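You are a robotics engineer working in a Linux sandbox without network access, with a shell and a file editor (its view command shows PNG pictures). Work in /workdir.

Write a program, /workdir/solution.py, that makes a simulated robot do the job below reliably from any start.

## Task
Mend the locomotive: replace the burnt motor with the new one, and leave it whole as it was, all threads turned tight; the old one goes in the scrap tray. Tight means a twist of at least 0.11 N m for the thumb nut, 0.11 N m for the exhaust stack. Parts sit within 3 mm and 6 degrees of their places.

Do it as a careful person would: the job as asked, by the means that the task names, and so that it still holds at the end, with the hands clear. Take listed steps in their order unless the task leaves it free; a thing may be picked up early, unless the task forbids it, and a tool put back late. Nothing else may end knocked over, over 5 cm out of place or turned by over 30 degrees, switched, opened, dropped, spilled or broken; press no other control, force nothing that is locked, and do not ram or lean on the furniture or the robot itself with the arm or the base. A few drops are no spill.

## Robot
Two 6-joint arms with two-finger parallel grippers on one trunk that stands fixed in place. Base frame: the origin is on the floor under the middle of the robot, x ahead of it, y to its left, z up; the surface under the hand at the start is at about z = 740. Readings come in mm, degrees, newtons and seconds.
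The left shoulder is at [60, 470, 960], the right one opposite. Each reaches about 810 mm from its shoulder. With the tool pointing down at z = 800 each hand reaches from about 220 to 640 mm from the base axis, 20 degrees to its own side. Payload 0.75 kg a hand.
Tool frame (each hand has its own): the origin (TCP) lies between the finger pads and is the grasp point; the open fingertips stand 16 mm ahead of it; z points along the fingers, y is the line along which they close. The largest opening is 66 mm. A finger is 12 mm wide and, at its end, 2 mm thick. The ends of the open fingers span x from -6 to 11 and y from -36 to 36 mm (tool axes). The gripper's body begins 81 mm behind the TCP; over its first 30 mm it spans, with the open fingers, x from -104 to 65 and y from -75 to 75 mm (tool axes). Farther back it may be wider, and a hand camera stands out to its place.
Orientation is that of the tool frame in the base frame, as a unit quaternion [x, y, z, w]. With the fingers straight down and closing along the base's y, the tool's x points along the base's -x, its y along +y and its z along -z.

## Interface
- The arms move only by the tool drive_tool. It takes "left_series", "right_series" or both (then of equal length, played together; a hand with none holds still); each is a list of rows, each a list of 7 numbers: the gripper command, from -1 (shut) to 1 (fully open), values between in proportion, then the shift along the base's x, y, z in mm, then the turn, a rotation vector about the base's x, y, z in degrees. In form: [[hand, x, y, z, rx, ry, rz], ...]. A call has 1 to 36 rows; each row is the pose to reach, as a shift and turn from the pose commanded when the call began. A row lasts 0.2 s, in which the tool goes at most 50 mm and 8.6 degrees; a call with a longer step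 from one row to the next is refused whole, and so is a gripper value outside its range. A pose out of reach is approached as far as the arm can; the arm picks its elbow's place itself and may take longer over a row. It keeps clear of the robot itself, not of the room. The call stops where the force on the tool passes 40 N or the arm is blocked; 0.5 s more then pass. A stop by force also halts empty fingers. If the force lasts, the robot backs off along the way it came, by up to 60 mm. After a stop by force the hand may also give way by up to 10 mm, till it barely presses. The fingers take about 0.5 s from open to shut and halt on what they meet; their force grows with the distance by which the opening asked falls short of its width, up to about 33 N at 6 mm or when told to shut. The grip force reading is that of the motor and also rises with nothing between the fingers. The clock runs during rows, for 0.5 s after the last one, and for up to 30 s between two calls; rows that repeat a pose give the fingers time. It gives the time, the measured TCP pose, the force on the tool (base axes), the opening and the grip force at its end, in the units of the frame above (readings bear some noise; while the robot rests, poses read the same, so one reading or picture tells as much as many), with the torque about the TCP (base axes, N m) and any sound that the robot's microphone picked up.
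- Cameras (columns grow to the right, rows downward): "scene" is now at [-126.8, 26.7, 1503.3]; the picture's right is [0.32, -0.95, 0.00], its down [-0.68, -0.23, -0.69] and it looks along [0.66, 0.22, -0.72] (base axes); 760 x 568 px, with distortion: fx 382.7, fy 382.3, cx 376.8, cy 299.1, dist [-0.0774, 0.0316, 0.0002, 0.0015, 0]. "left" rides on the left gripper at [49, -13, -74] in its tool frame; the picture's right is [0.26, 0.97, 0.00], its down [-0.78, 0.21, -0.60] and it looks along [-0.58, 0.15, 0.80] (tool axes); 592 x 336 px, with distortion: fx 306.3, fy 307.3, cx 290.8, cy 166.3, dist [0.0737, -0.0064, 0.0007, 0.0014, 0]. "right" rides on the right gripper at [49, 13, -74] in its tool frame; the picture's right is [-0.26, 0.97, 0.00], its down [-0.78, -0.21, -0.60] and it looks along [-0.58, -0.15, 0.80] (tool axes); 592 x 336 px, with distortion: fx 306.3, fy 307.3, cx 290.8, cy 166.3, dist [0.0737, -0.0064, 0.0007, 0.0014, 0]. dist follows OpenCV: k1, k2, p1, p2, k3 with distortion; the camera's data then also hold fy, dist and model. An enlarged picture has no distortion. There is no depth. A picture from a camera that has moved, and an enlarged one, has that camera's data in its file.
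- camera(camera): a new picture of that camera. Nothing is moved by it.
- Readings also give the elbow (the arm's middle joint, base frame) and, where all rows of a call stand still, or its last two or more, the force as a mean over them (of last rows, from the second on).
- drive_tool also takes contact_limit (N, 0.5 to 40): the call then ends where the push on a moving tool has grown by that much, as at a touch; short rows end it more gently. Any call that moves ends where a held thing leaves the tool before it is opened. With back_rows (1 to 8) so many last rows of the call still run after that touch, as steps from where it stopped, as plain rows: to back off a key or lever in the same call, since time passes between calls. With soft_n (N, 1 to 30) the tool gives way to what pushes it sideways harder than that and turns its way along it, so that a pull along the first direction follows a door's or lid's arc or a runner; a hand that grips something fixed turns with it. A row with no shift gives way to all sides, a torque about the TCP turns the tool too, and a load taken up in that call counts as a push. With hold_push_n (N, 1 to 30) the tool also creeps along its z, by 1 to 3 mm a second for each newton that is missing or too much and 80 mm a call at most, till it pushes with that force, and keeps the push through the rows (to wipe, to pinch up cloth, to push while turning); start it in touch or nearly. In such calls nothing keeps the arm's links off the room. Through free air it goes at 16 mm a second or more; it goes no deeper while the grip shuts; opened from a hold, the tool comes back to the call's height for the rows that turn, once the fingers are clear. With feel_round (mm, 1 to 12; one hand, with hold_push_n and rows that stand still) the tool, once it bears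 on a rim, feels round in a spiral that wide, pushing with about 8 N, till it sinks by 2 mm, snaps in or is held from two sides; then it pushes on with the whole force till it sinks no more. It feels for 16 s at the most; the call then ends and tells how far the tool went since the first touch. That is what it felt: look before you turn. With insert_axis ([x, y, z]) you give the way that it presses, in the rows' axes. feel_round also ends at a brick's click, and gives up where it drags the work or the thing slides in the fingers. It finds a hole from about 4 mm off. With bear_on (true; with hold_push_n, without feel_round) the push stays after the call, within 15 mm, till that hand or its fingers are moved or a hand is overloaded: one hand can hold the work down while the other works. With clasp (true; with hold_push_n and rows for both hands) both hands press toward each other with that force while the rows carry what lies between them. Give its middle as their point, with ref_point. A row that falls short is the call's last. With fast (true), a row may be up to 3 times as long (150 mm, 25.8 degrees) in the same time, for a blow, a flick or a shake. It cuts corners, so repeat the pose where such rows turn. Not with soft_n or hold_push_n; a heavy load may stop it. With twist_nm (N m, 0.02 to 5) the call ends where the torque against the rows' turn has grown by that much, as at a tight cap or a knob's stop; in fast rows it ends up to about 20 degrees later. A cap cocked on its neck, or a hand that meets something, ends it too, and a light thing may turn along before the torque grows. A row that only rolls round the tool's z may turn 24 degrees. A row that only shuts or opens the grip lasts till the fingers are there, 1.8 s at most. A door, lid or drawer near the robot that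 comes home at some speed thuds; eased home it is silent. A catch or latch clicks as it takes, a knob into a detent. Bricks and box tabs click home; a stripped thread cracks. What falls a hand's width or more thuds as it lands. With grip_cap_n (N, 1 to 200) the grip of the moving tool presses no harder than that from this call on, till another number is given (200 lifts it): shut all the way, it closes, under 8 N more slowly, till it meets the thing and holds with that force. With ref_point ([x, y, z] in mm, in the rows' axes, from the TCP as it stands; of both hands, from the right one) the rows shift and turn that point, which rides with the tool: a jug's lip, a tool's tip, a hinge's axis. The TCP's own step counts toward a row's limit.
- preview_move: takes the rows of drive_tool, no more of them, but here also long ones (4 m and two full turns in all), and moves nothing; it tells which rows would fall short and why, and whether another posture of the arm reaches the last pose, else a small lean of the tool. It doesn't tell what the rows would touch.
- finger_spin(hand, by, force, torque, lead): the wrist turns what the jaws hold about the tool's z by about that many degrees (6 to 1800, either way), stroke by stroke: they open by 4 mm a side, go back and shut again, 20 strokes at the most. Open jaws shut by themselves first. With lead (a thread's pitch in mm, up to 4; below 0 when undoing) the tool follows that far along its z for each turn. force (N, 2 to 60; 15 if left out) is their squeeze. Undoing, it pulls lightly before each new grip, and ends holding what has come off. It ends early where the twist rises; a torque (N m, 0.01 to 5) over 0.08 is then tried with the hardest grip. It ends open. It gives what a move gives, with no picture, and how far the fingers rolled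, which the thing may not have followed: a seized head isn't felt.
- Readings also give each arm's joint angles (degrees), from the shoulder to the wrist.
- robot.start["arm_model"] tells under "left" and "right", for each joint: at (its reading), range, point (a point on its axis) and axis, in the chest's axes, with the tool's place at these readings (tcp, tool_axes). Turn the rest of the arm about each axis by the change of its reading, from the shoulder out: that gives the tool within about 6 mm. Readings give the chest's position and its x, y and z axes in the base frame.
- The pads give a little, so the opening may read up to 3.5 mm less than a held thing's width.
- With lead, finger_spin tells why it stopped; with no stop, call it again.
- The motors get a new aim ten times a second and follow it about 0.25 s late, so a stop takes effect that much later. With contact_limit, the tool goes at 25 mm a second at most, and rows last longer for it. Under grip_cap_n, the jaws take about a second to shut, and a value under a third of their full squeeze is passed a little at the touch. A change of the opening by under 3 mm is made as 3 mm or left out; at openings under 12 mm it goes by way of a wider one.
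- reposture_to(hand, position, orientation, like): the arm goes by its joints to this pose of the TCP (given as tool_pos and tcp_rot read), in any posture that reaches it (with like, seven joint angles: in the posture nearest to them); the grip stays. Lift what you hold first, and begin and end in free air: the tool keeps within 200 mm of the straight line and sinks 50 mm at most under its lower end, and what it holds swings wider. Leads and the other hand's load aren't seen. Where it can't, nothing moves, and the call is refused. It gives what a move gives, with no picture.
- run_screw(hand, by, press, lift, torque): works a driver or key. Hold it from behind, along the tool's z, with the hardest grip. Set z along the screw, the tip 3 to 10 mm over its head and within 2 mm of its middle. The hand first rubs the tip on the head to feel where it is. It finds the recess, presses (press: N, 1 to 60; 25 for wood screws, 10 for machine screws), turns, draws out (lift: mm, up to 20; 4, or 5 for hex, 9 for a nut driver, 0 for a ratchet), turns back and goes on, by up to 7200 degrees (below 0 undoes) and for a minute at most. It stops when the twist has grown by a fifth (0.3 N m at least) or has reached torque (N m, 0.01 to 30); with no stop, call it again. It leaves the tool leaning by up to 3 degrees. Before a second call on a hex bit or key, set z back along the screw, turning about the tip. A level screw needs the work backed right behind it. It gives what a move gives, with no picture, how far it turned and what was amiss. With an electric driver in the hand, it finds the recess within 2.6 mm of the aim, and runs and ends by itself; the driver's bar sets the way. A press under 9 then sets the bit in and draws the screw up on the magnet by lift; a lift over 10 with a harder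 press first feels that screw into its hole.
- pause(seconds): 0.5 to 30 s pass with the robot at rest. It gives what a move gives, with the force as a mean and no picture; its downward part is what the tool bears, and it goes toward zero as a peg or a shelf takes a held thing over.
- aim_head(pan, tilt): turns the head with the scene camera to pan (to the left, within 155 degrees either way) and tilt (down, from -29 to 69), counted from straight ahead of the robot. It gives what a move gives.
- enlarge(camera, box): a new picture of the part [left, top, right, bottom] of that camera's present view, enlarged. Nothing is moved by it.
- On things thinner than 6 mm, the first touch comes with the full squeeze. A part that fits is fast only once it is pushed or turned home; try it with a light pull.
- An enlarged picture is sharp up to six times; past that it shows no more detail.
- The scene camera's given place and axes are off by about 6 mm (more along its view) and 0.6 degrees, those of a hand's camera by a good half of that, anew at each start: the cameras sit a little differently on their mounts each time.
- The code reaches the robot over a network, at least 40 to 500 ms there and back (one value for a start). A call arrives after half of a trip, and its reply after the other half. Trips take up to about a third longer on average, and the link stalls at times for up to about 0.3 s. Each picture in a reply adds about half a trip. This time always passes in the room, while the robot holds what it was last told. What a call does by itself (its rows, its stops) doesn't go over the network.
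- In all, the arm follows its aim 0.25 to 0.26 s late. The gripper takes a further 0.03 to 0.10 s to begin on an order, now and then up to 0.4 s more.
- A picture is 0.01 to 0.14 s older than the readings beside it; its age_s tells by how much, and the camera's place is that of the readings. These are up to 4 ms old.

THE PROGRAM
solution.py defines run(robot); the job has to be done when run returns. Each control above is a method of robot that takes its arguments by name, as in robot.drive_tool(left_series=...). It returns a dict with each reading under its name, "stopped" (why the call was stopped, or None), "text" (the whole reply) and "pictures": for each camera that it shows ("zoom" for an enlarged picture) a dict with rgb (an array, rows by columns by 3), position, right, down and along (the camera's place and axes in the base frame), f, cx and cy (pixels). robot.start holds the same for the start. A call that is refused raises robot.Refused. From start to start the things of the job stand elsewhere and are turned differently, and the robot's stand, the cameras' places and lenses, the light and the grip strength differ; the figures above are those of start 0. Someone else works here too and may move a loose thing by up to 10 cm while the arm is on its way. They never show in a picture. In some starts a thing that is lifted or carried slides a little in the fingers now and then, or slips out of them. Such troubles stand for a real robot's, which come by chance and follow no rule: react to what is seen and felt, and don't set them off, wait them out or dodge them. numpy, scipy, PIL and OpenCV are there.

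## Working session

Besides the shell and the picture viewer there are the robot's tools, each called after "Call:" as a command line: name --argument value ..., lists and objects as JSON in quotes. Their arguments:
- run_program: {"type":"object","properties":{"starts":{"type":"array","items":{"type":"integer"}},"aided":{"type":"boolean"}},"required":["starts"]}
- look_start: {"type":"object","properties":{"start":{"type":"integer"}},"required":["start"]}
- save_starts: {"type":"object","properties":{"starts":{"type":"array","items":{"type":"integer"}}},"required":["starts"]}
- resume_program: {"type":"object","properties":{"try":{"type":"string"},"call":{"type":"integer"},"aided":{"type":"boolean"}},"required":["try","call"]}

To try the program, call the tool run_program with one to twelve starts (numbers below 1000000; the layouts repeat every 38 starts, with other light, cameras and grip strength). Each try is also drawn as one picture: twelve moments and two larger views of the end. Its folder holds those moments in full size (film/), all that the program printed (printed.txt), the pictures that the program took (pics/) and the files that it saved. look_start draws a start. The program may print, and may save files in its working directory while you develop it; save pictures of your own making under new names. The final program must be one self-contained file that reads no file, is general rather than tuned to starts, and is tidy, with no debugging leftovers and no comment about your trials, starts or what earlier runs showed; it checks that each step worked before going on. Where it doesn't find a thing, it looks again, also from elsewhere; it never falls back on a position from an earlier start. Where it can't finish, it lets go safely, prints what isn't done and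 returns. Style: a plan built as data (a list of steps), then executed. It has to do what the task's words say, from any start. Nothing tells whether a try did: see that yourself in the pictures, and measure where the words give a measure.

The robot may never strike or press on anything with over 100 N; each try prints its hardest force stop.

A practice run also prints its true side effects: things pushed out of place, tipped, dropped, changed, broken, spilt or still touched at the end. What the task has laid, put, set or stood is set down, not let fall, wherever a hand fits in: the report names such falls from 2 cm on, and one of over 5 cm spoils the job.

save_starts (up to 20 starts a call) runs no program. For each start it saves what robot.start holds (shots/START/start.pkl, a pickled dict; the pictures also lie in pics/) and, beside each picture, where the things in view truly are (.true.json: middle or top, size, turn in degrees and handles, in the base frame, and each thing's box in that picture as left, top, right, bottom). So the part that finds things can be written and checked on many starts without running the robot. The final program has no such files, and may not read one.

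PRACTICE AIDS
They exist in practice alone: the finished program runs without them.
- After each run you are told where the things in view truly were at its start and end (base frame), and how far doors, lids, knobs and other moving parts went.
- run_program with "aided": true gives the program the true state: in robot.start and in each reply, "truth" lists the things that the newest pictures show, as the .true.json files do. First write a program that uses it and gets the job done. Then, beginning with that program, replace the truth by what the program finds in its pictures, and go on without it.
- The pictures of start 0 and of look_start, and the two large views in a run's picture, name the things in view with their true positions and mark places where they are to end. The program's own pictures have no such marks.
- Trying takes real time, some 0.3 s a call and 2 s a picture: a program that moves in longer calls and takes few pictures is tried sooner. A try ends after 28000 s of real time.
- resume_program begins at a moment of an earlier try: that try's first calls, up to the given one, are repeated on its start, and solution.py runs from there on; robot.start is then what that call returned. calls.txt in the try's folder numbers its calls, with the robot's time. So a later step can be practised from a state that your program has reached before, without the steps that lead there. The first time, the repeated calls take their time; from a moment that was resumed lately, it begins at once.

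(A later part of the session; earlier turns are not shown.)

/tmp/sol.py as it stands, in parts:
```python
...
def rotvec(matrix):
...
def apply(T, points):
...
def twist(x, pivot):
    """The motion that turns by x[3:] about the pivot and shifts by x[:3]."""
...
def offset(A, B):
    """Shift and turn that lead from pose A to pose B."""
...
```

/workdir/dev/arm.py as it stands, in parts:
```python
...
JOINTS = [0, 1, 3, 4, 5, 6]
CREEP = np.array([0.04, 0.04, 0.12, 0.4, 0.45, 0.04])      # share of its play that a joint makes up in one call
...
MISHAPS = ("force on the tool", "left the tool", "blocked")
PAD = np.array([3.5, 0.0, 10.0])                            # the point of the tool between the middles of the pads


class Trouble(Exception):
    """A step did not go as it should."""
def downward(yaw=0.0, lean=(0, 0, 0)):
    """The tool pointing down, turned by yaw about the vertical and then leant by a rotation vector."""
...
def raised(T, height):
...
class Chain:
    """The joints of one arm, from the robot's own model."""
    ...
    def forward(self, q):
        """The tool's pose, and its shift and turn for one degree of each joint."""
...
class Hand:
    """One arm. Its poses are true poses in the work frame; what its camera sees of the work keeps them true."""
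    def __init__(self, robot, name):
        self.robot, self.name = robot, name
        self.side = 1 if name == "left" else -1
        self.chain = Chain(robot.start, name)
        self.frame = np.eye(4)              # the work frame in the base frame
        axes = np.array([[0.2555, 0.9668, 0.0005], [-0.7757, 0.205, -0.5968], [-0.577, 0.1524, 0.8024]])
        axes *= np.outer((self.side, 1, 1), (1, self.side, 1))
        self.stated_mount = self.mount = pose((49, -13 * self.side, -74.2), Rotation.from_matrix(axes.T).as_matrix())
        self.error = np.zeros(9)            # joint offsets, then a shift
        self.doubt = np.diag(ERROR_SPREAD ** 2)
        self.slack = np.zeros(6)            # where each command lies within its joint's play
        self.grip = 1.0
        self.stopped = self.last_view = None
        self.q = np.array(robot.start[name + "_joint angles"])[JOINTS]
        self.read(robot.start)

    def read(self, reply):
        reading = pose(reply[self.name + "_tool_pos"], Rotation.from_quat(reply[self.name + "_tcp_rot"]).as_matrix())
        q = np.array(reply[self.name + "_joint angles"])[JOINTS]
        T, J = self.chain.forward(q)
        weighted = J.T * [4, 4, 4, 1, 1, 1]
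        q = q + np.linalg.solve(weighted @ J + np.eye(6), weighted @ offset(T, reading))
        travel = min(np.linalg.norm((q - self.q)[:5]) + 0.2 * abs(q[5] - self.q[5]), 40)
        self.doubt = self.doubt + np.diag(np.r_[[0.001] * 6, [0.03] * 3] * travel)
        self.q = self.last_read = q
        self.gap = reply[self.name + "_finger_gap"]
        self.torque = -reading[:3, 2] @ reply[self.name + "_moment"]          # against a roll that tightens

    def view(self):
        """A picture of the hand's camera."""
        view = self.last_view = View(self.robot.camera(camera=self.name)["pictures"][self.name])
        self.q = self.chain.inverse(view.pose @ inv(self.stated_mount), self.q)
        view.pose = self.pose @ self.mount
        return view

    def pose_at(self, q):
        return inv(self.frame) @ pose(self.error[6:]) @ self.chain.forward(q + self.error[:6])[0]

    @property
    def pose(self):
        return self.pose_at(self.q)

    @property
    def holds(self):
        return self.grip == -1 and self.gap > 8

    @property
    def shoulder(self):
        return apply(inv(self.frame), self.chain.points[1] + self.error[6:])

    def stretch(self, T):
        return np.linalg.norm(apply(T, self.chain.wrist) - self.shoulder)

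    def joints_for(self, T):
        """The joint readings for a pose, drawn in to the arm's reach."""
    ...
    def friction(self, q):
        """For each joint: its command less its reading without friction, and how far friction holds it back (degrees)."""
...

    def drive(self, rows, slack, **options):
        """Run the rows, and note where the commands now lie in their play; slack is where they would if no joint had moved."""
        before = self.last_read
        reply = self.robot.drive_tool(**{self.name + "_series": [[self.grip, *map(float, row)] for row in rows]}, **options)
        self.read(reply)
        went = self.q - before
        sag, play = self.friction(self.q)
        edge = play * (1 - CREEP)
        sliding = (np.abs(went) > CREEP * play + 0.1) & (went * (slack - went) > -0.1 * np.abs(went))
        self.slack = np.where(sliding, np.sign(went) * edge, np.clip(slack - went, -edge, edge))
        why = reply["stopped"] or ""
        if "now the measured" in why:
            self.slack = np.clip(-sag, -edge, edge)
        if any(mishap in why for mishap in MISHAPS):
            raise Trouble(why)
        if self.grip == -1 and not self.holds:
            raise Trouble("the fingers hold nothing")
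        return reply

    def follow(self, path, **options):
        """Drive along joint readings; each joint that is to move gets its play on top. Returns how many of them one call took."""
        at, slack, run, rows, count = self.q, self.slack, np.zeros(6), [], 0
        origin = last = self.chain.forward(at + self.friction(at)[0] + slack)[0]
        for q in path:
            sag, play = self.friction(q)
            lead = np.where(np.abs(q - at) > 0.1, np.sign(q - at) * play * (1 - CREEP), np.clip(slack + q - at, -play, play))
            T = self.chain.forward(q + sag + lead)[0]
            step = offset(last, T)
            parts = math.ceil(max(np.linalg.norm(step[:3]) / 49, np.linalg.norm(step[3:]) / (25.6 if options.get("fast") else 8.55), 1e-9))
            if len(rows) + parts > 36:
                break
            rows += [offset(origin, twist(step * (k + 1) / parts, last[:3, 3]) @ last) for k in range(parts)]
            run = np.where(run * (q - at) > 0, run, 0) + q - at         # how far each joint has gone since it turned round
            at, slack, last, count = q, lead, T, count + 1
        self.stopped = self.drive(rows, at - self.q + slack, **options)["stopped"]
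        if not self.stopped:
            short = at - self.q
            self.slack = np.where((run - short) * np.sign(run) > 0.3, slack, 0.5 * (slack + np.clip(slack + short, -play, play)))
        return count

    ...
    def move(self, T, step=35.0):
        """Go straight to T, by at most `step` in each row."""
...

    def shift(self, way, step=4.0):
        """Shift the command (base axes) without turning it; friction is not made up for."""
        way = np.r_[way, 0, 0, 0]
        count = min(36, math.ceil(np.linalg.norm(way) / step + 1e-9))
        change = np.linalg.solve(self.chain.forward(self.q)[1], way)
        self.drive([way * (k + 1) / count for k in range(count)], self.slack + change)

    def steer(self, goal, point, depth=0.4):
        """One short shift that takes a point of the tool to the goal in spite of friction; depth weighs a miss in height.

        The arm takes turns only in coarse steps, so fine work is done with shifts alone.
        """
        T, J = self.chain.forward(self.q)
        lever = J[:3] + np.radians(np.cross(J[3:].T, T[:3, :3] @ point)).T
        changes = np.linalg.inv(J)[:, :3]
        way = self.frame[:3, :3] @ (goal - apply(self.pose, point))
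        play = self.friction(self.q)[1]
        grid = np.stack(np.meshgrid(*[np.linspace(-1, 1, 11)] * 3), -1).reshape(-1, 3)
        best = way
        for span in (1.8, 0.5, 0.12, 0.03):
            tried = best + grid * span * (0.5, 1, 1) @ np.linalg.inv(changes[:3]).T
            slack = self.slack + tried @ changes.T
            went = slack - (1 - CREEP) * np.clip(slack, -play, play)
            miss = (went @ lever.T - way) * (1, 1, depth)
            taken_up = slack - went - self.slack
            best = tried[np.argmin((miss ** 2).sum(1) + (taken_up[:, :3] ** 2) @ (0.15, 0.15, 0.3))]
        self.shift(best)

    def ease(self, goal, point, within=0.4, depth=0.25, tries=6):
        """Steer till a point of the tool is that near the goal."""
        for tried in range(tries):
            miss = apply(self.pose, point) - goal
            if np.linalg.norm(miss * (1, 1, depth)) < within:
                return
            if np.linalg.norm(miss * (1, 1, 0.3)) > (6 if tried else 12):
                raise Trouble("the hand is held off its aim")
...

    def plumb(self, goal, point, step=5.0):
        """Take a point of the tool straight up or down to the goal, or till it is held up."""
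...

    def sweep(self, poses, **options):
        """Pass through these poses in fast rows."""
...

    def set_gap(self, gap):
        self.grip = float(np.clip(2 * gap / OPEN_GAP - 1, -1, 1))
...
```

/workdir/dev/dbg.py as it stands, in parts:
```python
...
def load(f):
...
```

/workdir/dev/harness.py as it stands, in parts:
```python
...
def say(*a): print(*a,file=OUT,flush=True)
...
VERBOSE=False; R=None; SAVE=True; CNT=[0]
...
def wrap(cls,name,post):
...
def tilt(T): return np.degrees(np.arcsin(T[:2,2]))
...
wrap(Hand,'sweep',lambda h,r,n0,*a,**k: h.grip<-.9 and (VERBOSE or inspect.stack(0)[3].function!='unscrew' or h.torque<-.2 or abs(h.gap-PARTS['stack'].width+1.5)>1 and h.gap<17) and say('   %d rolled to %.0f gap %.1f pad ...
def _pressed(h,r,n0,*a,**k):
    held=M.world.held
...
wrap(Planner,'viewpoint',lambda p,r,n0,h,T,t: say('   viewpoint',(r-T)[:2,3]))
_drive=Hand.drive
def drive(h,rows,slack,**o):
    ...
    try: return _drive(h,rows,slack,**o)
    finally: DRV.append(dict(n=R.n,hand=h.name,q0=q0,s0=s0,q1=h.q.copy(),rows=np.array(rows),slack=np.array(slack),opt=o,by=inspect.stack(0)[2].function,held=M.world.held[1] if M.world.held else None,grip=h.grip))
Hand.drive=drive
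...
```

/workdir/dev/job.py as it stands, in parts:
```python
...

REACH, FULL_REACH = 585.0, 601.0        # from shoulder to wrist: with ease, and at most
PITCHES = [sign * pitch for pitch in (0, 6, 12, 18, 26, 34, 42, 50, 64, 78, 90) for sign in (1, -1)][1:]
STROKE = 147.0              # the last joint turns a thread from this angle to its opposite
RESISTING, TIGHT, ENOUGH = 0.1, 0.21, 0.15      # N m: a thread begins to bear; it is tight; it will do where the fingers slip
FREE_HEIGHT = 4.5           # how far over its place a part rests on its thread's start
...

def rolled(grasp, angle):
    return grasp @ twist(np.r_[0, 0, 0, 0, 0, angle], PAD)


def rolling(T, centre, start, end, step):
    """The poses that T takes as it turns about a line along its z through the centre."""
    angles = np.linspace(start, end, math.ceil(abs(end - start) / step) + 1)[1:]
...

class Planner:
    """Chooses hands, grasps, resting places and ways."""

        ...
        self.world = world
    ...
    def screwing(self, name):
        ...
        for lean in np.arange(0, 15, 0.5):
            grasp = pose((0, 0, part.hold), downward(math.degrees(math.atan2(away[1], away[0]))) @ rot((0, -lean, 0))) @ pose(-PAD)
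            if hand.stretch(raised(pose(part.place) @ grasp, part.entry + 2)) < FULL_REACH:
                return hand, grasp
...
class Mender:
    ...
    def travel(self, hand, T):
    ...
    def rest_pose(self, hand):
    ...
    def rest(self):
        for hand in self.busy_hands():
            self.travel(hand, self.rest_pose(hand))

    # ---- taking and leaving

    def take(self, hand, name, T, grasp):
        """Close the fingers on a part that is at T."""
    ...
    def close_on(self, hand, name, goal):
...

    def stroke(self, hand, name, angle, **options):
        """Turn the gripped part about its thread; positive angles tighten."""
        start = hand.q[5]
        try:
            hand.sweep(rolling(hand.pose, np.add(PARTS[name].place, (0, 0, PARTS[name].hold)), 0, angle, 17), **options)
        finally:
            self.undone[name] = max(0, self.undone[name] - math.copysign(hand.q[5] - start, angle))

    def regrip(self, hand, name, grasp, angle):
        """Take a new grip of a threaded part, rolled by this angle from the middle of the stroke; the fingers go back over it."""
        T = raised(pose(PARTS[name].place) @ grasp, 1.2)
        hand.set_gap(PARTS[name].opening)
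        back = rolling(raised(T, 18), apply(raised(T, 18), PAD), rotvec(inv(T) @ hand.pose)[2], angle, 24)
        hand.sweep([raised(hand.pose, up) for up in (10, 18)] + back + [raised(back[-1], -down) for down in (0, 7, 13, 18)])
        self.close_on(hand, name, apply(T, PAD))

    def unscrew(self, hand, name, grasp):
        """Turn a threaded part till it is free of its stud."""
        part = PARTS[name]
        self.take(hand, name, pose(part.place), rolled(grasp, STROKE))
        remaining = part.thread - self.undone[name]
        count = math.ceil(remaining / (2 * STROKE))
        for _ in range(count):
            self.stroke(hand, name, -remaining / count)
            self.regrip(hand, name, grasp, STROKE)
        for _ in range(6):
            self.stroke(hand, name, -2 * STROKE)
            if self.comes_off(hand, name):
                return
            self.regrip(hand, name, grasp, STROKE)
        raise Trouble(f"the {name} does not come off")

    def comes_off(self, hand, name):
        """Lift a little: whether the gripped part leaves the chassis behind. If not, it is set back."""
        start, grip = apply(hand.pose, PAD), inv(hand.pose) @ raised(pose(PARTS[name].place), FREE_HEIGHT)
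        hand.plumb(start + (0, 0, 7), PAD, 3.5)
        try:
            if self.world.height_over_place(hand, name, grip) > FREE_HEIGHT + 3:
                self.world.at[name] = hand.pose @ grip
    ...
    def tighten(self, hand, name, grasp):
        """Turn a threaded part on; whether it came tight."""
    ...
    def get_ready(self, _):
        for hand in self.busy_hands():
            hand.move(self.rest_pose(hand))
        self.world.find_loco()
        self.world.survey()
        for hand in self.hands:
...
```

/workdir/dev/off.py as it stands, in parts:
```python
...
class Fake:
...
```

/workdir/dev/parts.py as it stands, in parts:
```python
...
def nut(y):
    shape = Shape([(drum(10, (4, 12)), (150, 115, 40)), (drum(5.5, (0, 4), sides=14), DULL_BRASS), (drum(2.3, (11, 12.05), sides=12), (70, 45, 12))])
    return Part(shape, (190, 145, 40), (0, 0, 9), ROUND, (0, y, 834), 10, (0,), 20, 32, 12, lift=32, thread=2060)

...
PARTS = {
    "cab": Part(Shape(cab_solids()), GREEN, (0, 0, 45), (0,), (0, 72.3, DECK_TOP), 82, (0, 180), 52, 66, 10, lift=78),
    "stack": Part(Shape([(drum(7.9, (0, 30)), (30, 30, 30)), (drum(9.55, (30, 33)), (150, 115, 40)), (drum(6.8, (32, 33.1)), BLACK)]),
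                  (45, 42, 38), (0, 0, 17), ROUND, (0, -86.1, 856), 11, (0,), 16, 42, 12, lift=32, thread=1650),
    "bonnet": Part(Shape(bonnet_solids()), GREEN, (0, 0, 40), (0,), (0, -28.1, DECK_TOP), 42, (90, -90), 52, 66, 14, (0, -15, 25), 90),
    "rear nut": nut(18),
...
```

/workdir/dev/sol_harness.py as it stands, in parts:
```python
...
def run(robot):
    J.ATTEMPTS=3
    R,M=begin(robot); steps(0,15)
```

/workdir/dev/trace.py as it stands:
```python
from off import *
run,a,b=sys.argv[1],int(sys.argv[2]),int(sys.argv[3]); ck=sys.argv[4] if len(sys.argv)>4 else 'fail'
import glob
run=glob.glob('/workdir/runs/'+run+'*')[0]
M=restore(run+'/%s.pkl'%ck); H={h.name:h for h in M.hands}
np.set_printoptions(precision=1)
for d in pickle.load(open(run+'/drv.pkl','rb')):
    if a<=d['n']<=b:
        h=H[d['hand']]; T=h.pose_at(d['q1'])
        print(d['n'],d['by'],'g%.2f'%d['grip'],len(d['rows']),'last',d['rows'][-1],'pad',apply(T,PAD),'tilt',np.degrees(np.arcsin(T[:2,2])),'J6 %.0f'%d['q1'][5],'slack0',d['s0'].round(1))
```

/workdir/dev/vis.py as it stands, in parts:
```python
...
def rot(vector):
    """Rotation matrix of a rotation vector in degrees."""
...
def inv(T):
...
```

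```bash
cd /workdir/dev && cp arm.py arm_v2.py && cp job.py job_v2.py && cp world.py world_v2.py && python - <<'E'
import re
s=open('arm.py').read()
def rep(a,b,cnt=1):
    global s
    assert s.count(a)>=1,a
    s=s.replace(a,b)
rep('''PAD = np.array([3.5, 0.0, 10.0])                            # the point of the tool between the middles of the pads
''','''PAD = np.array([3.5, 0.0, 10.0])                            # the point of the tool between the middles of the pads
''')
rep('''        self.q = np.array(robot.start[name + "_joint angles"])[JOINTS]
        self.read(robot.start)

    def read(self, reply):
''','''        self.q = np.array(robot.start[name + "_joint angles"])[JOINTS]
        self.aim = self.read(robot.start)   # the commanded orientation

    def read(self, reply):
        """Take in the readings; returns the tool's orientation as read."""
''')
rep('''          # against a roll that tightens
''','''          # against a roll that tightens
        return reading[:3, :3]
''')
rep('''        self.read(reply)
        went = self.q - before
''','''        orientation = self.read(reply)
        self.aim = rot(rows[-1][3:]) @ self.aim
        went = self.q - before
''')
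rep('''            self.slack = np.clip(-sag, -edge, edge)
''','''            self.aim, self.slack = orientation, np.clip(-sag, -edge, edge)
''')
rep('''    def drive(self, rows, slack, **options):
''','''    def command(self):
        """The joint angles that are commanded now, and the part of them that the model of friction does not explain."""
        q = self.q + self.friction(self.q)[0] + self.slack
        T, J = self.chain.forward(q)
        rest = np.r_[0, 0, 0, np.linalg.solve(J[3:, 3:], rotvec(self.aim @ T[:3, :3].T))]
        return q + rest, rest

    def restate(self):
        """Command the present pose outright, so that the commanded orientation is known exactly."""
        T = self.chain.forward(self.q + self.friction(self.q)[0])[0]
        self.read(self.robot.reposture_to(hand=self.name, position=T[:3, 3].tolist(), like=np.insert(self.q, 2, 0).tolist(),
                                          orientation=Rotation.from_matrix(T[:3, :3]).as_quat().tolist()))
        self.aim, self.slack = T[:3, :3], np.zeros(6)

    def drive(self, rows, slack, **options):
''')
rep('''    def follow(self, path, **options):
        """Drive along joint readings; each joint that is to move gets its play on top. Returns how many of them one call took."""
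        at, slack, run, rows, count = self.q, self.slack, np.zeros(6), [], 0
        origin = last = self.chain.forward(at + self.friction(at)[0] + slack)[0]
        for q in path:
            sag, play = self.friction(q)
            lead = np.where(np.abs(q - at) > 0.1, np.sign(q - at) * play * (1 - CREEP), np.clip(slack + q - at, -play, play))
            T = self.chain.forward(q + sag + lead)[0]
''','''    def follow(self, path, keep=1.0, **options):
        """Drive along joint readings; returns how many of them one call took.

        A joint that is to move gets its play on top; one that is to stay keeps the given share of its slack.
        """
        at, slack, run, rows, count = self.q, self.slack, np.zeros(6), [], 0
        command, rest = self.command()
        origin = last = self.chain.forward(command)[0]
        for q in path:
            sag, play = self.friction(q)
            lead = np.where(np.abs(q - at) > 0.1, np.sign(q - at) * play * (1 - CREEP), np.clip(keep * slack + q - at, -play, play))
            T = self.chain.forward(q + sag + lead + rest)[0]
''')
a=s.index('    def shift(self'); b=s.index('    def ease(self')
s=s[:a]+'''    def steer(self, goal, point, depth=0.4):
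        """One short shift that takes a point of the tool to the goal in spite of friction; depth weighs a miss in height.

        The arm takes turns only in coarse steps, so fine work is done with shifts alone.
        """
        T, J = self.chain.forward(self.q)
        lever = J[:3] + np.radians(np.cross(J[3:].T, T[:3, :3] @ point)).T
        changes = np.linalg.inv(J)[:, :3]
        way = self.frame[:3, :3] @ (goal - apply(self.pose, point))
        play = self.friction(self.q)[1]
        grid = np.stack(np.meshgrid(*[np.linspace(-1, 1, 11)] * 3), -1).reshape(-1, 3) * (0.5, 1, 1) @ (changes @ np.linalg.inv(changes[:3])).T
        best, bend = changes @ way, 0
        for span in (1.8, 1.0, 0.3, 0.08, 0.02):
            slack = self.slack + best + grid * span
            went = slack - (1 - CREEP) * np.clip(slack, -play, play)
            miss = (went @ lever.T + bend - way) * (1, 1, depth)
            taken_up = slack - went - self.slack
            k = np.argmin((miss ** 2).sum(1) + (taken_up[:, :3] ** 2) @ (0.15, 0.15, 0.3))
            best = best + grid[k] * span
            bend = apply(self.chain.forward(self.q + went[k])[0], point) - apply(T, point) - lever @ went[k]
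        command = self.command()[0]
        shift = offset(self.chain.forward(command)[0], self.chain.forward(command + best)[0]) * (1, 1, 1, 0, 0, 0)
        count = min(36, math.ceil(np.linalg.norm(shift) / 4 + 1e-9))
        self.drive([shift * (k + 1) / count for k in range(count)], self.slack + best)

'''+s[b:]
a=s.index('    def sweep(self'); b=s.index('    def set_gap(self')
s=s[:a]+'''    def roll(self, centre, angle, step, **options):
        """Turn the tool about the line from the wrist to the centre, which leaves the big joints at rest."""
        T = self.pose
        axis = centre - apply(T, self.chain.wrist)
        turns = np.linspace(0, angle, math.ceil(abs(angle) / step) + 1)[1:, None] * axis / np.linalg.norm(axis)
        path = [np.r_[self.q[:3], self.joints_for(twist(np.r_[0, 0, 0, turn], centre) @ T)[3:]] for turn in turns]
        self.follow(path, 0.5, fast=True, **options)

'''+s[b:]
open('arm.py','w').write(s)

s=open('job.py').read()
rep('REACH, FULL_REACH = 585.0, 601.0','REACH, FULL_REACH = 585.0, 595.0')
rep('''STROKE = 147.0              # the last joint turns a thread from this angle to its opposite
''','''STROKE = 153.0              # the last joint turns a thread from this angle to its opposite
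SKEW = 0.955                # the angle between the tool's z and the line from the wrist to the pads
''')
a=s.index('def rolled('); b=s.index('class Planner')
s=s[:a]+'''def rolled(grasp, angle):
    """A grasp turned about the line from the wrist to the pads."""
    return grasp @ twist(np.r_[0, 0, 0, rot((0, SKEW, 0)) @ (0, 0, angle)], PAD)


'''+s[b:]
rep('''            grasp = pose((0, 0, part.hold), downward(math.degrees(math.atan2(away[1], away[0]))) @ rot((0, -lean, 0))) @ pose(-PAD)
''','''            turn = downward(math.degrees(math.atan2(away[1], away[0]))) @ rot((0, -lean - SKEW, 0))
            grasp = pose((0, 0, part.hold + 0.12 * lean), turn) @ pose(-PAD)
''')
rep('''            self.travel(hand, self.rest_pose(hand))

''','''            self.travel(hand, self.rest_pose(hand))
            hand.restate()

''')
rep('''            hand.move(self.rest_pose(hand))
''','''            hand.move(self.rest_pose(hand))
            hand.restate()
''')
rep('''            hand.sweep(rolling(hand.pose, np.add(PARTS[name].place, (0, 0, PARTS[name].hold)), 0, angle, 17), **options)
''','''            hand.roll(np.add(PARTS[name].place, (0, 0, PARTS[name].hold)), angle, 17, **options)
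''')
a=s.index('    def regrip('); b=s.index('    def comes_off')
s=s[:a]+'''    def regrip(self, hand, name, grasp, angle):
        """Take a new grip of a threaded part, rolled by this angle from the middle of the stroke."""
        middle = raised(pose(PARTS[name].place) @ grasp, 1.2)
        goal = apply(middle, PAD)
        hand.set_gap(PARTS[name].opening)
        hand.ease(goal, PAD, 2.0, 1.0)
        hand.roll(apply(hand.pose, PAD), angle - rotvec(inv(middle) @ hand.pose)[2], 24)
        self.close_on(hand, name, goal)

    def unscrew(self, hand, name, grasp):
        """Turn a threaded part till it is free of its stud."""
        part = PARTS[name]
        self.take(hand, name, pose(part.place), rolled(grasp, STROKE))
        for _ in range(16):
            remaining = part.thread - self.undone[name]
            span = min(2 * STROKE, STROKE + rotvec(inv(pose(part.place) @ grasp) @ hand.pose)[2])
            self.stroke(hand, name, -remaining / math.ceil(remaining / span - 0.1) if remaining > 40 else -span)
            if self.undone[name] > part.thread + 1.6 * STROKE and self.comes_off(hand, name):
                return
            self.regrip(hand, name, grasp, STROKE)
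        raise Trouble(f"the {name} does not come off")

'''+s[b:]
rep('''        hand.plumb(start + (0, 0, 7), PAD, 3.5)
''','''        hand.plumb(start + (0, 0, 6), PAD, 3)
''')
rep('> FREE_HEIGHT + 3:','> FREE_HEIGHT + 2.5:')
open('job.py','w').write(s)
E
grep -n "rolling\|sweep\|shift(" *.py | grep -v "_v\|_old"
```

```text
harness.py:56:wrap(Hand,'sweep',lambda h,r,n0,*a,**k: h.grip<-.9 and (VERBOSE or inspect.stack(0)[3].function!='unscrew' or h.torque<-.2 or abs(h.gap-PARTS['stack'].width+1.5)>1 and h.gap<17) and say('   %d rolled to %.0f gap %.1f pad'%(R.n,h.q[5],h.gap),apply(h.pose,PAD),'tilt',tilt(h.pose),'M %.2f'%h.torque))
```

```bash
cd /workdir/dev && python - <<'E'
s=open('job.py').read()
def rep(a,b,cnt=1):
    global s
    assert s.count(a)>=1,a
    s=s.replace(a,b)
a=s.index('    def stroke('); b=s.index('    def comes_off')
s=s[:a]+'''    def stroke(self, hand, name, angle, **options):
        """Turn the gripped part about its thread, as far as the last joint allows; positive angles tighten."""
        start = hand.rolled
        end = np.clip(start + angle, -STROKE - 5, STROKE + 5)
        try:
            hand.roll(np.add(PARTS[name].place, (0, 0, PARTS[name].hold)), end - start, 17, **options)
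        finally:
            self.undone[name] = max(0, self.undone[name] + start - hand.rolled)

    def regrip(self, hand, name, grasp, angle):
        """Take a new grip of a threaded part, rolled by this angle from the middle of the stroke."""
        goal = apply(raised(pose(PARTS[name].place) @ grasp, 1.2), PAD)
        hand.set_gap(PARTS[name].opening)
        hand.ease(goal, PAD, 2.0, 1.0)
        hand.roll(apply(hand.pose, PAD), angle - hand.rolled, 24)
        self.close_on(hand, name, goal)

    def unscrew(self, hand, name, grasp):
        """Turn a threaded part till it is free of its stud; the last stroke begins where the thread still holds."""
        part = PARTS[name]
        self.take(hand, name, pose(part.place), rolled(grasp, STROKE))
        for _ in range(16):
            remaining = part.thread - self.undone[name]
            self.stroke(hand, name, -min(2 * STROKE, remaining if remaining > 40 else math.inf))
            if self.undone[name] > part.thread + 1.6 * STROKE and self.comes_off(hand, name):
                return
            self.regrip(hand, name, grasp, STROKE)
        raise Trouble(f"the {name} does not come off")

'''+s[b:]
open('job.py','w').write(s)
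s=open('arm.py').read()
rep('''    @property
    def shoulder(self):''','''    @property
    def rolled(self):
        """How far the last joint has turned the tool about its z."""
        return -self.side * self.q[5]

    @property
    def shoulder(self):''')
open('arm.py','w').write(s)
s=open('parts.py').read()
rep('thread=2060','thread=2130')
open('parts.py','w').write(s)
s=open('harness.py').read()
a=s.index("wrap(Hand,'sweep'"); b=s.index('def _pressed')
s=s[:a]+'''wrap(Hand,'roll',lambda h,r,n0,*a,**k: h.grip<-.9 and (VERBOSE or inspect.stack(0)[3].function!='unscrew' or h.torque<-.2 or abs(h.gap-PARTS['stack'].width+1.5)>1 and h.gap<17) and say('   %d rolled to %.0f gap %.1f pad'%(R.n,h.q[5],h.gap),apply(h.pose,PAD),'tilt',tilt(h.pose),'M %.2f'%h.torque))
'''+s[b:]
rep("held=M.world.held[1] if M.world.held else None,grip=h.grip))","held=M.world.held[1] if M.world.held else None,grip=h.grip,s1=h.slack.copy(),F=R.last[h.name+'_contact_force'],M=R.last[h.name+'_moment'],T=h.pose,gap=h.gap,rest=h.command()[1],t=R.last['time'],goal=GOAL[0]))")
rep("_drive=Hand.drive","GOAL=[None]; _steer=Hand.steer\ndef steer(h,goal,point,*a):\n    GOAL[0]=(np.array(goal),np.array(point)); _steer(h,goal,point,*a); GOAL[0]=None\nHand.steer=steer\n_drive=Hand.drive")
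open('harness.py','w').write(s)
open('trace.py','w').write('''import sys,glob,pickle
from off import *
run,a,b=sys.argv[1],int(sys.argv[2]),int(sys.argv[3])
run=glob.glob('/workdir/runs/'+run)[0]
ch={n:Chain(Fake().start,n) for n in ('left','right')}
def felt(d):
    c=ch[d['hand']]; T,J=c.forward(d['q1']); lever=J[:3]+np.radians(np.cross(J[3:].T,T[:3,:3]@c.wrist)).T
    return -.48*(np.degrees(lever[:,:3]).T@d['F']/1000-(0,.3,.12))
np.set_printoptions(precision=1)
for d in pickle.load(open(run+'/drv.pkl','rb')):
    if a<=d['n']<=b:
        T=d['T']
        print(d['n'],d['by'],'g%.0f'%d['gap'],len(d['rows']),d['rows'][-1][:3],'pad',apply(T,PAD),'tilt',np.degrees(np.arcsin(T[:2,2])),'J3 %.0f J6 %.0f'%(d['q1'][2],d['q1'][5]),'s',d['s1'][:3],'felt',felt(d),'rest',d['rest'][3:5],'' if d['goal'] is None else 'miss %s'%(apply(T,d['goal'][1])-d['goal'][0]))
''')
E
cp sol_harness.py ../solution.py; sed -i 's/steps(0,15)/steps(0,8)/' ../solution.py; cat ../solution.py; nproc; free -g; echo $OMP_NUM_THREADS $OPENBLAS_NUM_THREADS; python -c "import job"
```

```text
import sys; sys.path.insert(0,'/workdir/dev')
from harness import *
@guarded
def run(robot):
    J.ATTEMPTS=3
    R,M=begin(robot); steps(0,8)
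2
               total        used        free      shared  buff/cache   available
Mem:               3           0           3           0           0           3
Swap:              0           0           0
```

```bash
cd /workdir && cp dev/sol_harness.py solution.py
```

```text
(no output)
```

Call:
run_program --starts '[0,1,2,3,4,6]' --aided true

```text
start 0: the program ran to its end; ended at 1302 s after 795 calls; force stops 0; side effects: none; picture: runs/042_start0/film.png
truly, at the start (base frame, mm): new motor middle [433.0, 360.0, 774.0], turned -34.0 degrees; engine bonnet middle [435.0, 77.0, 825.0], turned -90.0 degrees; locomotive cab middle [435.0, 173.0, 846.0], turned -90.0 degrees; exhaust stack middle [435.0, 19.0, 872.0], turned -90.0 degrees; scrap tray top [485.0, -185.0, 756.0], turned 90.0 degrees; scrap tray middle [485.0, -185.0, 763.0], turned -90.0 degrees; locomotive chassis middle [435.0, 105.0, 814.0], turned -90.0 degrees; locomotive project board middle [400.0, 105.0, 760.0], turned -90.0 degrees; locomotive leaflet middle [705.0, 75.0, 873.0], turned -89.0 degrees
truly, at the end (base frame, mm): engine bonnet middle [435.0, 64.0, 827.0], turned -90.0 degrees; locomotive cab middle [300.0, 335.0, 804.0], turned -89.0 degrees; exhaust stack middle [436.0, 9.0, 879.0], turned 36.0 degrees; burnt motor middle [486.0, -185.0, 778.0], turned -57.0 degrees; scrap tray top [485.0, -185.0, 756.0], turned 90.0 degrees; green t-shirt middle [601.0, -497.0, 776.0], its own corners (two of the hem, then the upper outer ends) [[681.0, -500.0, 743.0], [606.0, -519.0, 741.0], [583.0, -397.0, 741.0], [661.0, -568.0, 743.0]], the middle of its top edge [508.0, -443.0, 742.0], 17% lying open; duster middle [530.0, 663.0, 757.0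], its own corners [[550.0, 675.0, 741.0], [598.0, 733.0, 741.0], [525.0, 715.0, 743.0], [504.0, 560.0, 742.0]], 33% lying open

start 1: the program ran to its end; ended at 796 s after 429 calls; force stops 0; side effects: none; picture: runs/042_start1/film.png
truly, at the start (base frame, mm): new motor middle [445.0, 337.0, 774.0], turned 40.0 degrees; engine bonnet middle [435.0, 27.0, 825.0], turned -90.0 degrees; locomotive cab middle [435.0, 123.0, 846.0], turned -90.0 degrees; exhaust stack middle [435.0, -31.0, 872.0], turned -90.0 degrees; scrap tray top [485.0, -235.0, 756.0], turned 90.0 degrees; locomotive chassis middle [435.0, 55.0, 814.0], turned -90.0 degrees; locomotive project board middle [400.0, 55.0, 760.0], turned -90.0 degrees; scrap tray middle [485.0, -235.0, 763.0], turned -90.0 degrees; locomotive leaflet middle [700.0, 65.0, 873.0], turned -86.0 degrees
truly, at the end (base frame, mm): new motor middle [445.0, 337.0, 774.0], turned 40.0 degrees; ballast weight middle [529.0, 123.0, 757.0], turned 90.0 degrees; engine bonnet middle [301.0, 101.0, 783.0], turned -89.0 degrees; locomotive cab middle [301.0, 304.0, 804.0], turned -89.0 degrees; thumb nut middle [339.0, -21.0, 758.0], turned -10.0 degrees; thumb nut middle [534.0, 249.0, 758.0], turned -34.0 degrees; exhaust stack middle [295.0, -37.0, 768.0], turned 157.0 degrees; burnt motor middle [481.0, -232.0, 778.0], turned 99.0 degrees; scrap tray top [485.0, -235.0, 756.0], turned 90.0 degrees; scrap tray middle [485.0, -235.0, 763.0], turned -90.0 degrees; locomotive chassis middle [435.0, 54.0, 814.0], turned -90.0 degrees; locomotive project board middle [400.0, 55.0, 760.0], turned -90.0 degrees; locomotive leaflet middle [700.0, 65.0, 873.0], turned -86.0 degrees; duster middle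 [530.0, 613.0, 757.0], its own corners [[550.0, 625.0, 741.0], [598.0, 683.0, 741.0], [525.0, 665.0, 743.0], [504.0, 510.0, 742.0]], 33% lying open; green t-shirt middle [601.0, -547.0, 776.0], its own corners (two of the hem, then the upper outer ends) [[681.0, -550.0, 743.0], [606.0, -569.0, 741.0], [583.0, -447.0, 741.0], [661.0, -618.0, 743.0]], the middle of its top edge [508.0, -493.0, 742.0], 17% lying open

start 2: the program ran to its end; ended at 743 s after 464 calls; force stops 0; side effects: none; picture: runs/042_start2/film.png
truly, at the start (base frame, mm): new motor middle [487.0, 141.0, 774.0], turned 122.0 degrees; engine bonnet middle [435.0, -123.0, 825.0], turned -90.0 degrees; locomotive cab middle [435.0, -27.0, 846.0], turned -90.0 degrees; exhaust stack middle [435.0, -181.0, 872.0], turned -90.0 degrees; scrap tray top [485.0, -385.0, 756.0], turned 90.0 degrees; locomotive chassis middle [435.0, -95.0, 814.0], turned -90.0 degrees; locomotive project board middle [400.0, -95.0, 760.0], turned -90.0 degrees; locomotive leaflet middle [693.0, -107.0, 873.0], turned -88.0 degrees; scrap tray middle [485.0, -385.0, 763.0], turned -90.0 degrees
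truly, at the end (base frame, mm): new motor middle [435.0, -109.0, 801.0], turned 127.0 degrees; ballast weight middle [436.0, -108.0, 829.0], turned -90.0 degrees; engine bonnet middle [285.0, -34.0, 783.0], turned -90.0 degrees; locomotive cab middle [297.0, -342.0, 804.0], turned -90.0 degrees; thumb nut middle [338.0, -155.0, 758.0], turned 72.0 degrees; thumb nut middle [412.0, -274.0, 758.0], turned -77.0 degrees; exhaust stack middle [295.0, -182.0, 768.0], turned -30.0 degrees; burnt motor middle [482.0, -387.0, 778.0], turned -149.0 degrees; scrap tray top [485.0, -385.0, 756.0], turned 90.0 degrees; scrap tray middle [485.0, -385.0, 763.0], turned -90.0 degrees; duster middle [530.0, 463.0, 757.0], its own corners [[550.0, 475.0, 741.0], [598.0, 533.0, 741.0], [525.0, 515.0, 743.0], [504.0, 360.0, 742.0]], 33% lying open; green t-shirt middle [601.0, -697.0, 776.0], its own corners (two of the hem, then the upper outer ends) [[681.0, -700.0, 743.0], [606.0, -719.0, 741.0], [583.0, -597.0, 741.0], [661.0, -768.0, 743.0]], the middle of its top edge [508.0, -643.0, 742.0], 17% lying open

start 3: the program ran to its end; ended at 1547 s after 934 calls; force stops 0; side effects: none; picture: runs/042_start3/film.png
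truly, at the start (base frame, mm): new motor middle [556.0, 172.0, 774.0], turned 137.0 degrees; engine bonnet middle [485.0, -73.0, 825.0], turned -90.0 degrees; locomotive cab middle [485.0, 23.0, 846.0], turned -90.0 degrees; exhaust stack middle [485.0, -131.0, 872.0], turned -90.0 degrees; scrap tray top [535.0, -335.0, 756.0], turned 90.0 degrees; locomotive chassis middle [485.0, -45.0, 814.0], turned -90.0 degrees; scrap tray middle [535.0, -335.0, 763.0], turned -90.0 degrees; locomotive project board middle [450.0, -45.0, 760.0], turned -90.0 degrees
truly, at the end (base frame, mm): engine bonnet middle [485.0, -73.0, 825.0], turned -91.0 degrees; locomotive cab middle [486.0, 22.0, 846.0], turned -90.0 degrees; exhaust stack middle [485.0, -131.0, 872.0], turned 57.0 degrees; burnt motor middle [535.0, -333.0, 778.0], turned -1.0 degrees; scrap tray top [535.0, -335.0, 756.0], turned 90.0 degrees; duster middle [580.0, 513.0, 757.0], its own corners [[600.0, 525.0, 741.0], [648.0, 583.0, 741.0], [575.0, 565.0, 743.0], [554.0, 410.0, 742.0]], 33% lying open; scrap tray middle [535.0, -335.0, 763.0], turned -90.0 degrees; green t-shirt middle [651.0, -647.0, 776.0], its own corners (two of the hem, then the upper outer ends) [[731.0, -650.0, 743.0], [656.0, -669.0, 741.0], [633.0, -547.0, 741.0], [711.0, -718.0, 743.0]], the middle of its top edge [558.0, -593.0, 742.0], 17% lying open

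start 4: the program ran to its end; ended at 722 s after 436 calls; force stops 0; side effects: lo motor is still touched; picture: runs/042_start4/film.png
truly, at the start (base frame, mm): new motor middle [519.0, 159.0, 764.0], turned -90.0 degrees; engine bonnet middle [435.0, -73.0, 825.0], turned -90.0 degrees; locomotive cab middle [435.0, 23.0, 846.0], turned -90.0 degrees; exhaust stack middle [435.0, -131.0, 872.0], turned -90.0 degrees; scrap tray top [485.0, -335.0, 756.0], turned 90.0 degrees; locomotive chassis middle [435.0, -45.0, 814.0], turned -90.0 degrees; locomotive project board middle [400.0, -45.0, 760.0], turned -90.0 degrees; scrap tray middle [485.0, -335.0, 763.0], turned -90.0 degrees
truly, at the end (base frame, mm): new motor middle [444.0, -56.0, 936.0], turned -44.0 degrees; ballast weight middle [346.0, -105.0, 757.0], turned -91.0 degrees; engine bonnet middle [285.0, -312.0, 783.0], turned -90.0 degrees; locomotive cab middle [310.0, 230.0, 804.0], turned -90.0 degrees; thumb nut middle [311.0, -32.0, 758.0], turned 55.0 degrees; thumb nut middle [308.0, 27.0, 758.0], turned 73.0 degrees; exhaust stack middle [297.0, -133.0, 768.0], turned -54.0 degrees; burnt motor middle [485.0, -334.0, 778.0], turned -150.0 degrees; scrap tray top [485.0, -335.0, 756.0], turned 90.0 degrees; locomotive chassis middle [435.0, -45.0, 814.0], turned -90.0 degrees; locomotive project board middle [400.0, -45.0, 760.0], turned -90.0 degrees; locomotive leaflet middle [692.0, -72.0, 873.0], turned -91.0 degrees; scrap tray middle [485.0, -335.0, 763.0], turned -90.0 degrees; green t-shirt middle [601.0, -647.0, 776.0], its own corners (two of the hem, then the upper outer ends) [[681.0, -650.0, 743.0], [606.0, -669.0, 741.0], [583.0, -547.0, 741.0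], [661.0, -718.0, 743.0]], the middle of its top edge [508.0, -593.0, 742.0], 17% lying open

start 6: the program ran to its end; ended at 1480 s after 953 calls; force stops 0; side effects: none; picture: runs/042_start6/film.png
truly, at the start (base frame, mm): new motor middle [425.0, 259.0, 774.0], turned 100.0 degrees; engine bonnet middle [435.0, -23.0, 825.0], turned -90.0 degrees; locomotive cab middle [435.0, 73.0, 846.0], turned -90.0 degrees; exhaust stack middle [435.0, -81.0, 872.0], turned -90.0 degrees; scrap tray top [485.0, -285.0, 756.0], turned 90.0 degrees; locomotive chassis middle [435.0, 5.0, 814.0], turned -90.0 degrees; locomotive project board middle [400.0, 5.0, 760.0], turned -90.0 degrees; scrap tray middle [485.0, -285.0, 763.0], turned -90.0 degrees
truly, at the end (base frame, mm): engine bonnet middle [434.0, -24.0, 825.0], turned -90.0 degrees; locomotive cab middle [434.0, 71.0, 846.0], turned -90.0 degrees; exhaust stack middle [433.0, -82.0, 872.0], turned 54.0 degrees; burnt motor middle [489.0, -285.0, 778.0], turned 1.0 degrees; scrap tray top [485.0, -285.0, 756.0], turned 90.0 degrees; duster middle [530.0, 563.0, 757.0], its own corners [[550.0, 575.0, 741.0], [598.0, 633.0, 741.0], [525.0, 615.0, 743.0], [504.0, 460.0, 742.0]], 33% lying open; green t-shirt middle [601.0, -597.0, 776.0], its own corners (two of the hem, then the upper outer ends) [[681.0, -600.0, 743.0], [606.0, -619.0, 741.0], [583.0, -497.0, 741.0], [661.0, -668.0, 743.0]], the middle of its top edge [508.0, -543.0, 742.0], 17% lying open; scrap tray middle [485.0, -285.0, 763.0], turned -90.0 degrees
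```

```bash
cd /workdir; for d in runs/042*; do echo "== $d"; grep -E "^!!|saved (s14|fail)|STOP|SOUND" $d/out.txt | cut -c1-200; grep "saved s" $d/out.txt | tail -1; done
```

```text
== runs/042_start0
   STOP 584 drive_tool stopped in row 6 (left hand): the torque grew by the amount asked; the commanded pose is now the measured one
   STOP 669 drive_tool stopped in row 18 (left hand): the torque grew by the amount asked; the commanded pose is now the measured one
   STOP 776 drive_tool stopped in row 6 (left hand): it sank and bears again, or is held from two sides; the commanded pose is now the measured one
!! 784 Trouble with the stack: the hand is held off its aim.
!! 792 Trouble with the stack: the board is not where it was.
!! 795 Trouble with the stack: the board is not where it was.
== saved fail call 795 t 1297.0 real 1401
== saved s12 call 740 t 1213.2 real 1313
== runs/042_start1
!! 425 Trouble with the burnt motor: a pose is past a joint's limit.
!! 427 Trouble with the burnt motor: a pose is past a joint's limit.
!! 429 Trouble with the burnt motor: a pose is past a joint's limit.
== saved fail call 429 t 795.8 real 849
== saved s6 call 397 t 735.3 real 797
== runs/042_start2
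!! 458 Trouble with the front nut: no hand can move the front nut.
!! 461 Trouble with the front nut: no hand can move the front nut.
!! 464 Trouble with the front nut: no hand can move the front nut.
== saved fail call 464 t 735.1 real 848
== saved s9 call 458 t 735.1 real 834
== runs/042_start3
   STOP 604 drive_tool stopped in row 5 (right hand): the torque grew by the amount asked; the commanded pose is now the measured one
!! 824 Trouble with the stack: the hand is held off its aim.
   STOP 859 drive_tool stopped in row 16 (right hand): the torque grew by the amount asked; the commanded pose is now the measured one
== saved s14 call 934 t 1543.9 real 1630
== saved s14 call 934 t 1543.9 real 1630
== runs/042_start4
!! 434 Trouble with the new motor: the left camera does not find the locomotive.
!! 435 Trouble with the new motor: there is no room for the new motor.
!! 436 Trouble with the new motor: there is no room for the new motor.
== saved fail call 436 t 722.0 real 809
== saved s7 call 371 t 618.5 real 705
== runs/042_start6
   STOP 418 drive_tool stopped in row 6 (left hand): it sank and bears again, or is held from two sides; the commanded pose is now the measured one
!! 491 Trouble with the front nut: the front nut is not where it was.
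   STOP 573 drive_tool stopped in row 13 (right hand): the arm was blocked (hand on something outside); the commanded pose is now the measured one
!! 573 Trouble with the front nut: stopped in row 13 (right hand): the arm was blocked (hand on something outside); the commanded pose is now the measured one.
   STOP 625 drive_tool stopped in row 6 (right hand): the torque grew by the amount asked; the commanded pose is now the measured one
!! 715 Trouble with the rear nut: the hand is held off its aim.
   STOP 752 drive_tool stopped in row 6 (left hand): the torque grew by the amount asked; the commanded pose is now the measured one
   STOP 883 drive_tool stopped in row 15 (right hand): the torque grew by the amount asked; the commanded pose is now the measured one
== saved s14 call 953 t 1477.3 real 1642
== saved s14 call 953 t 1477.3 real 1642
```

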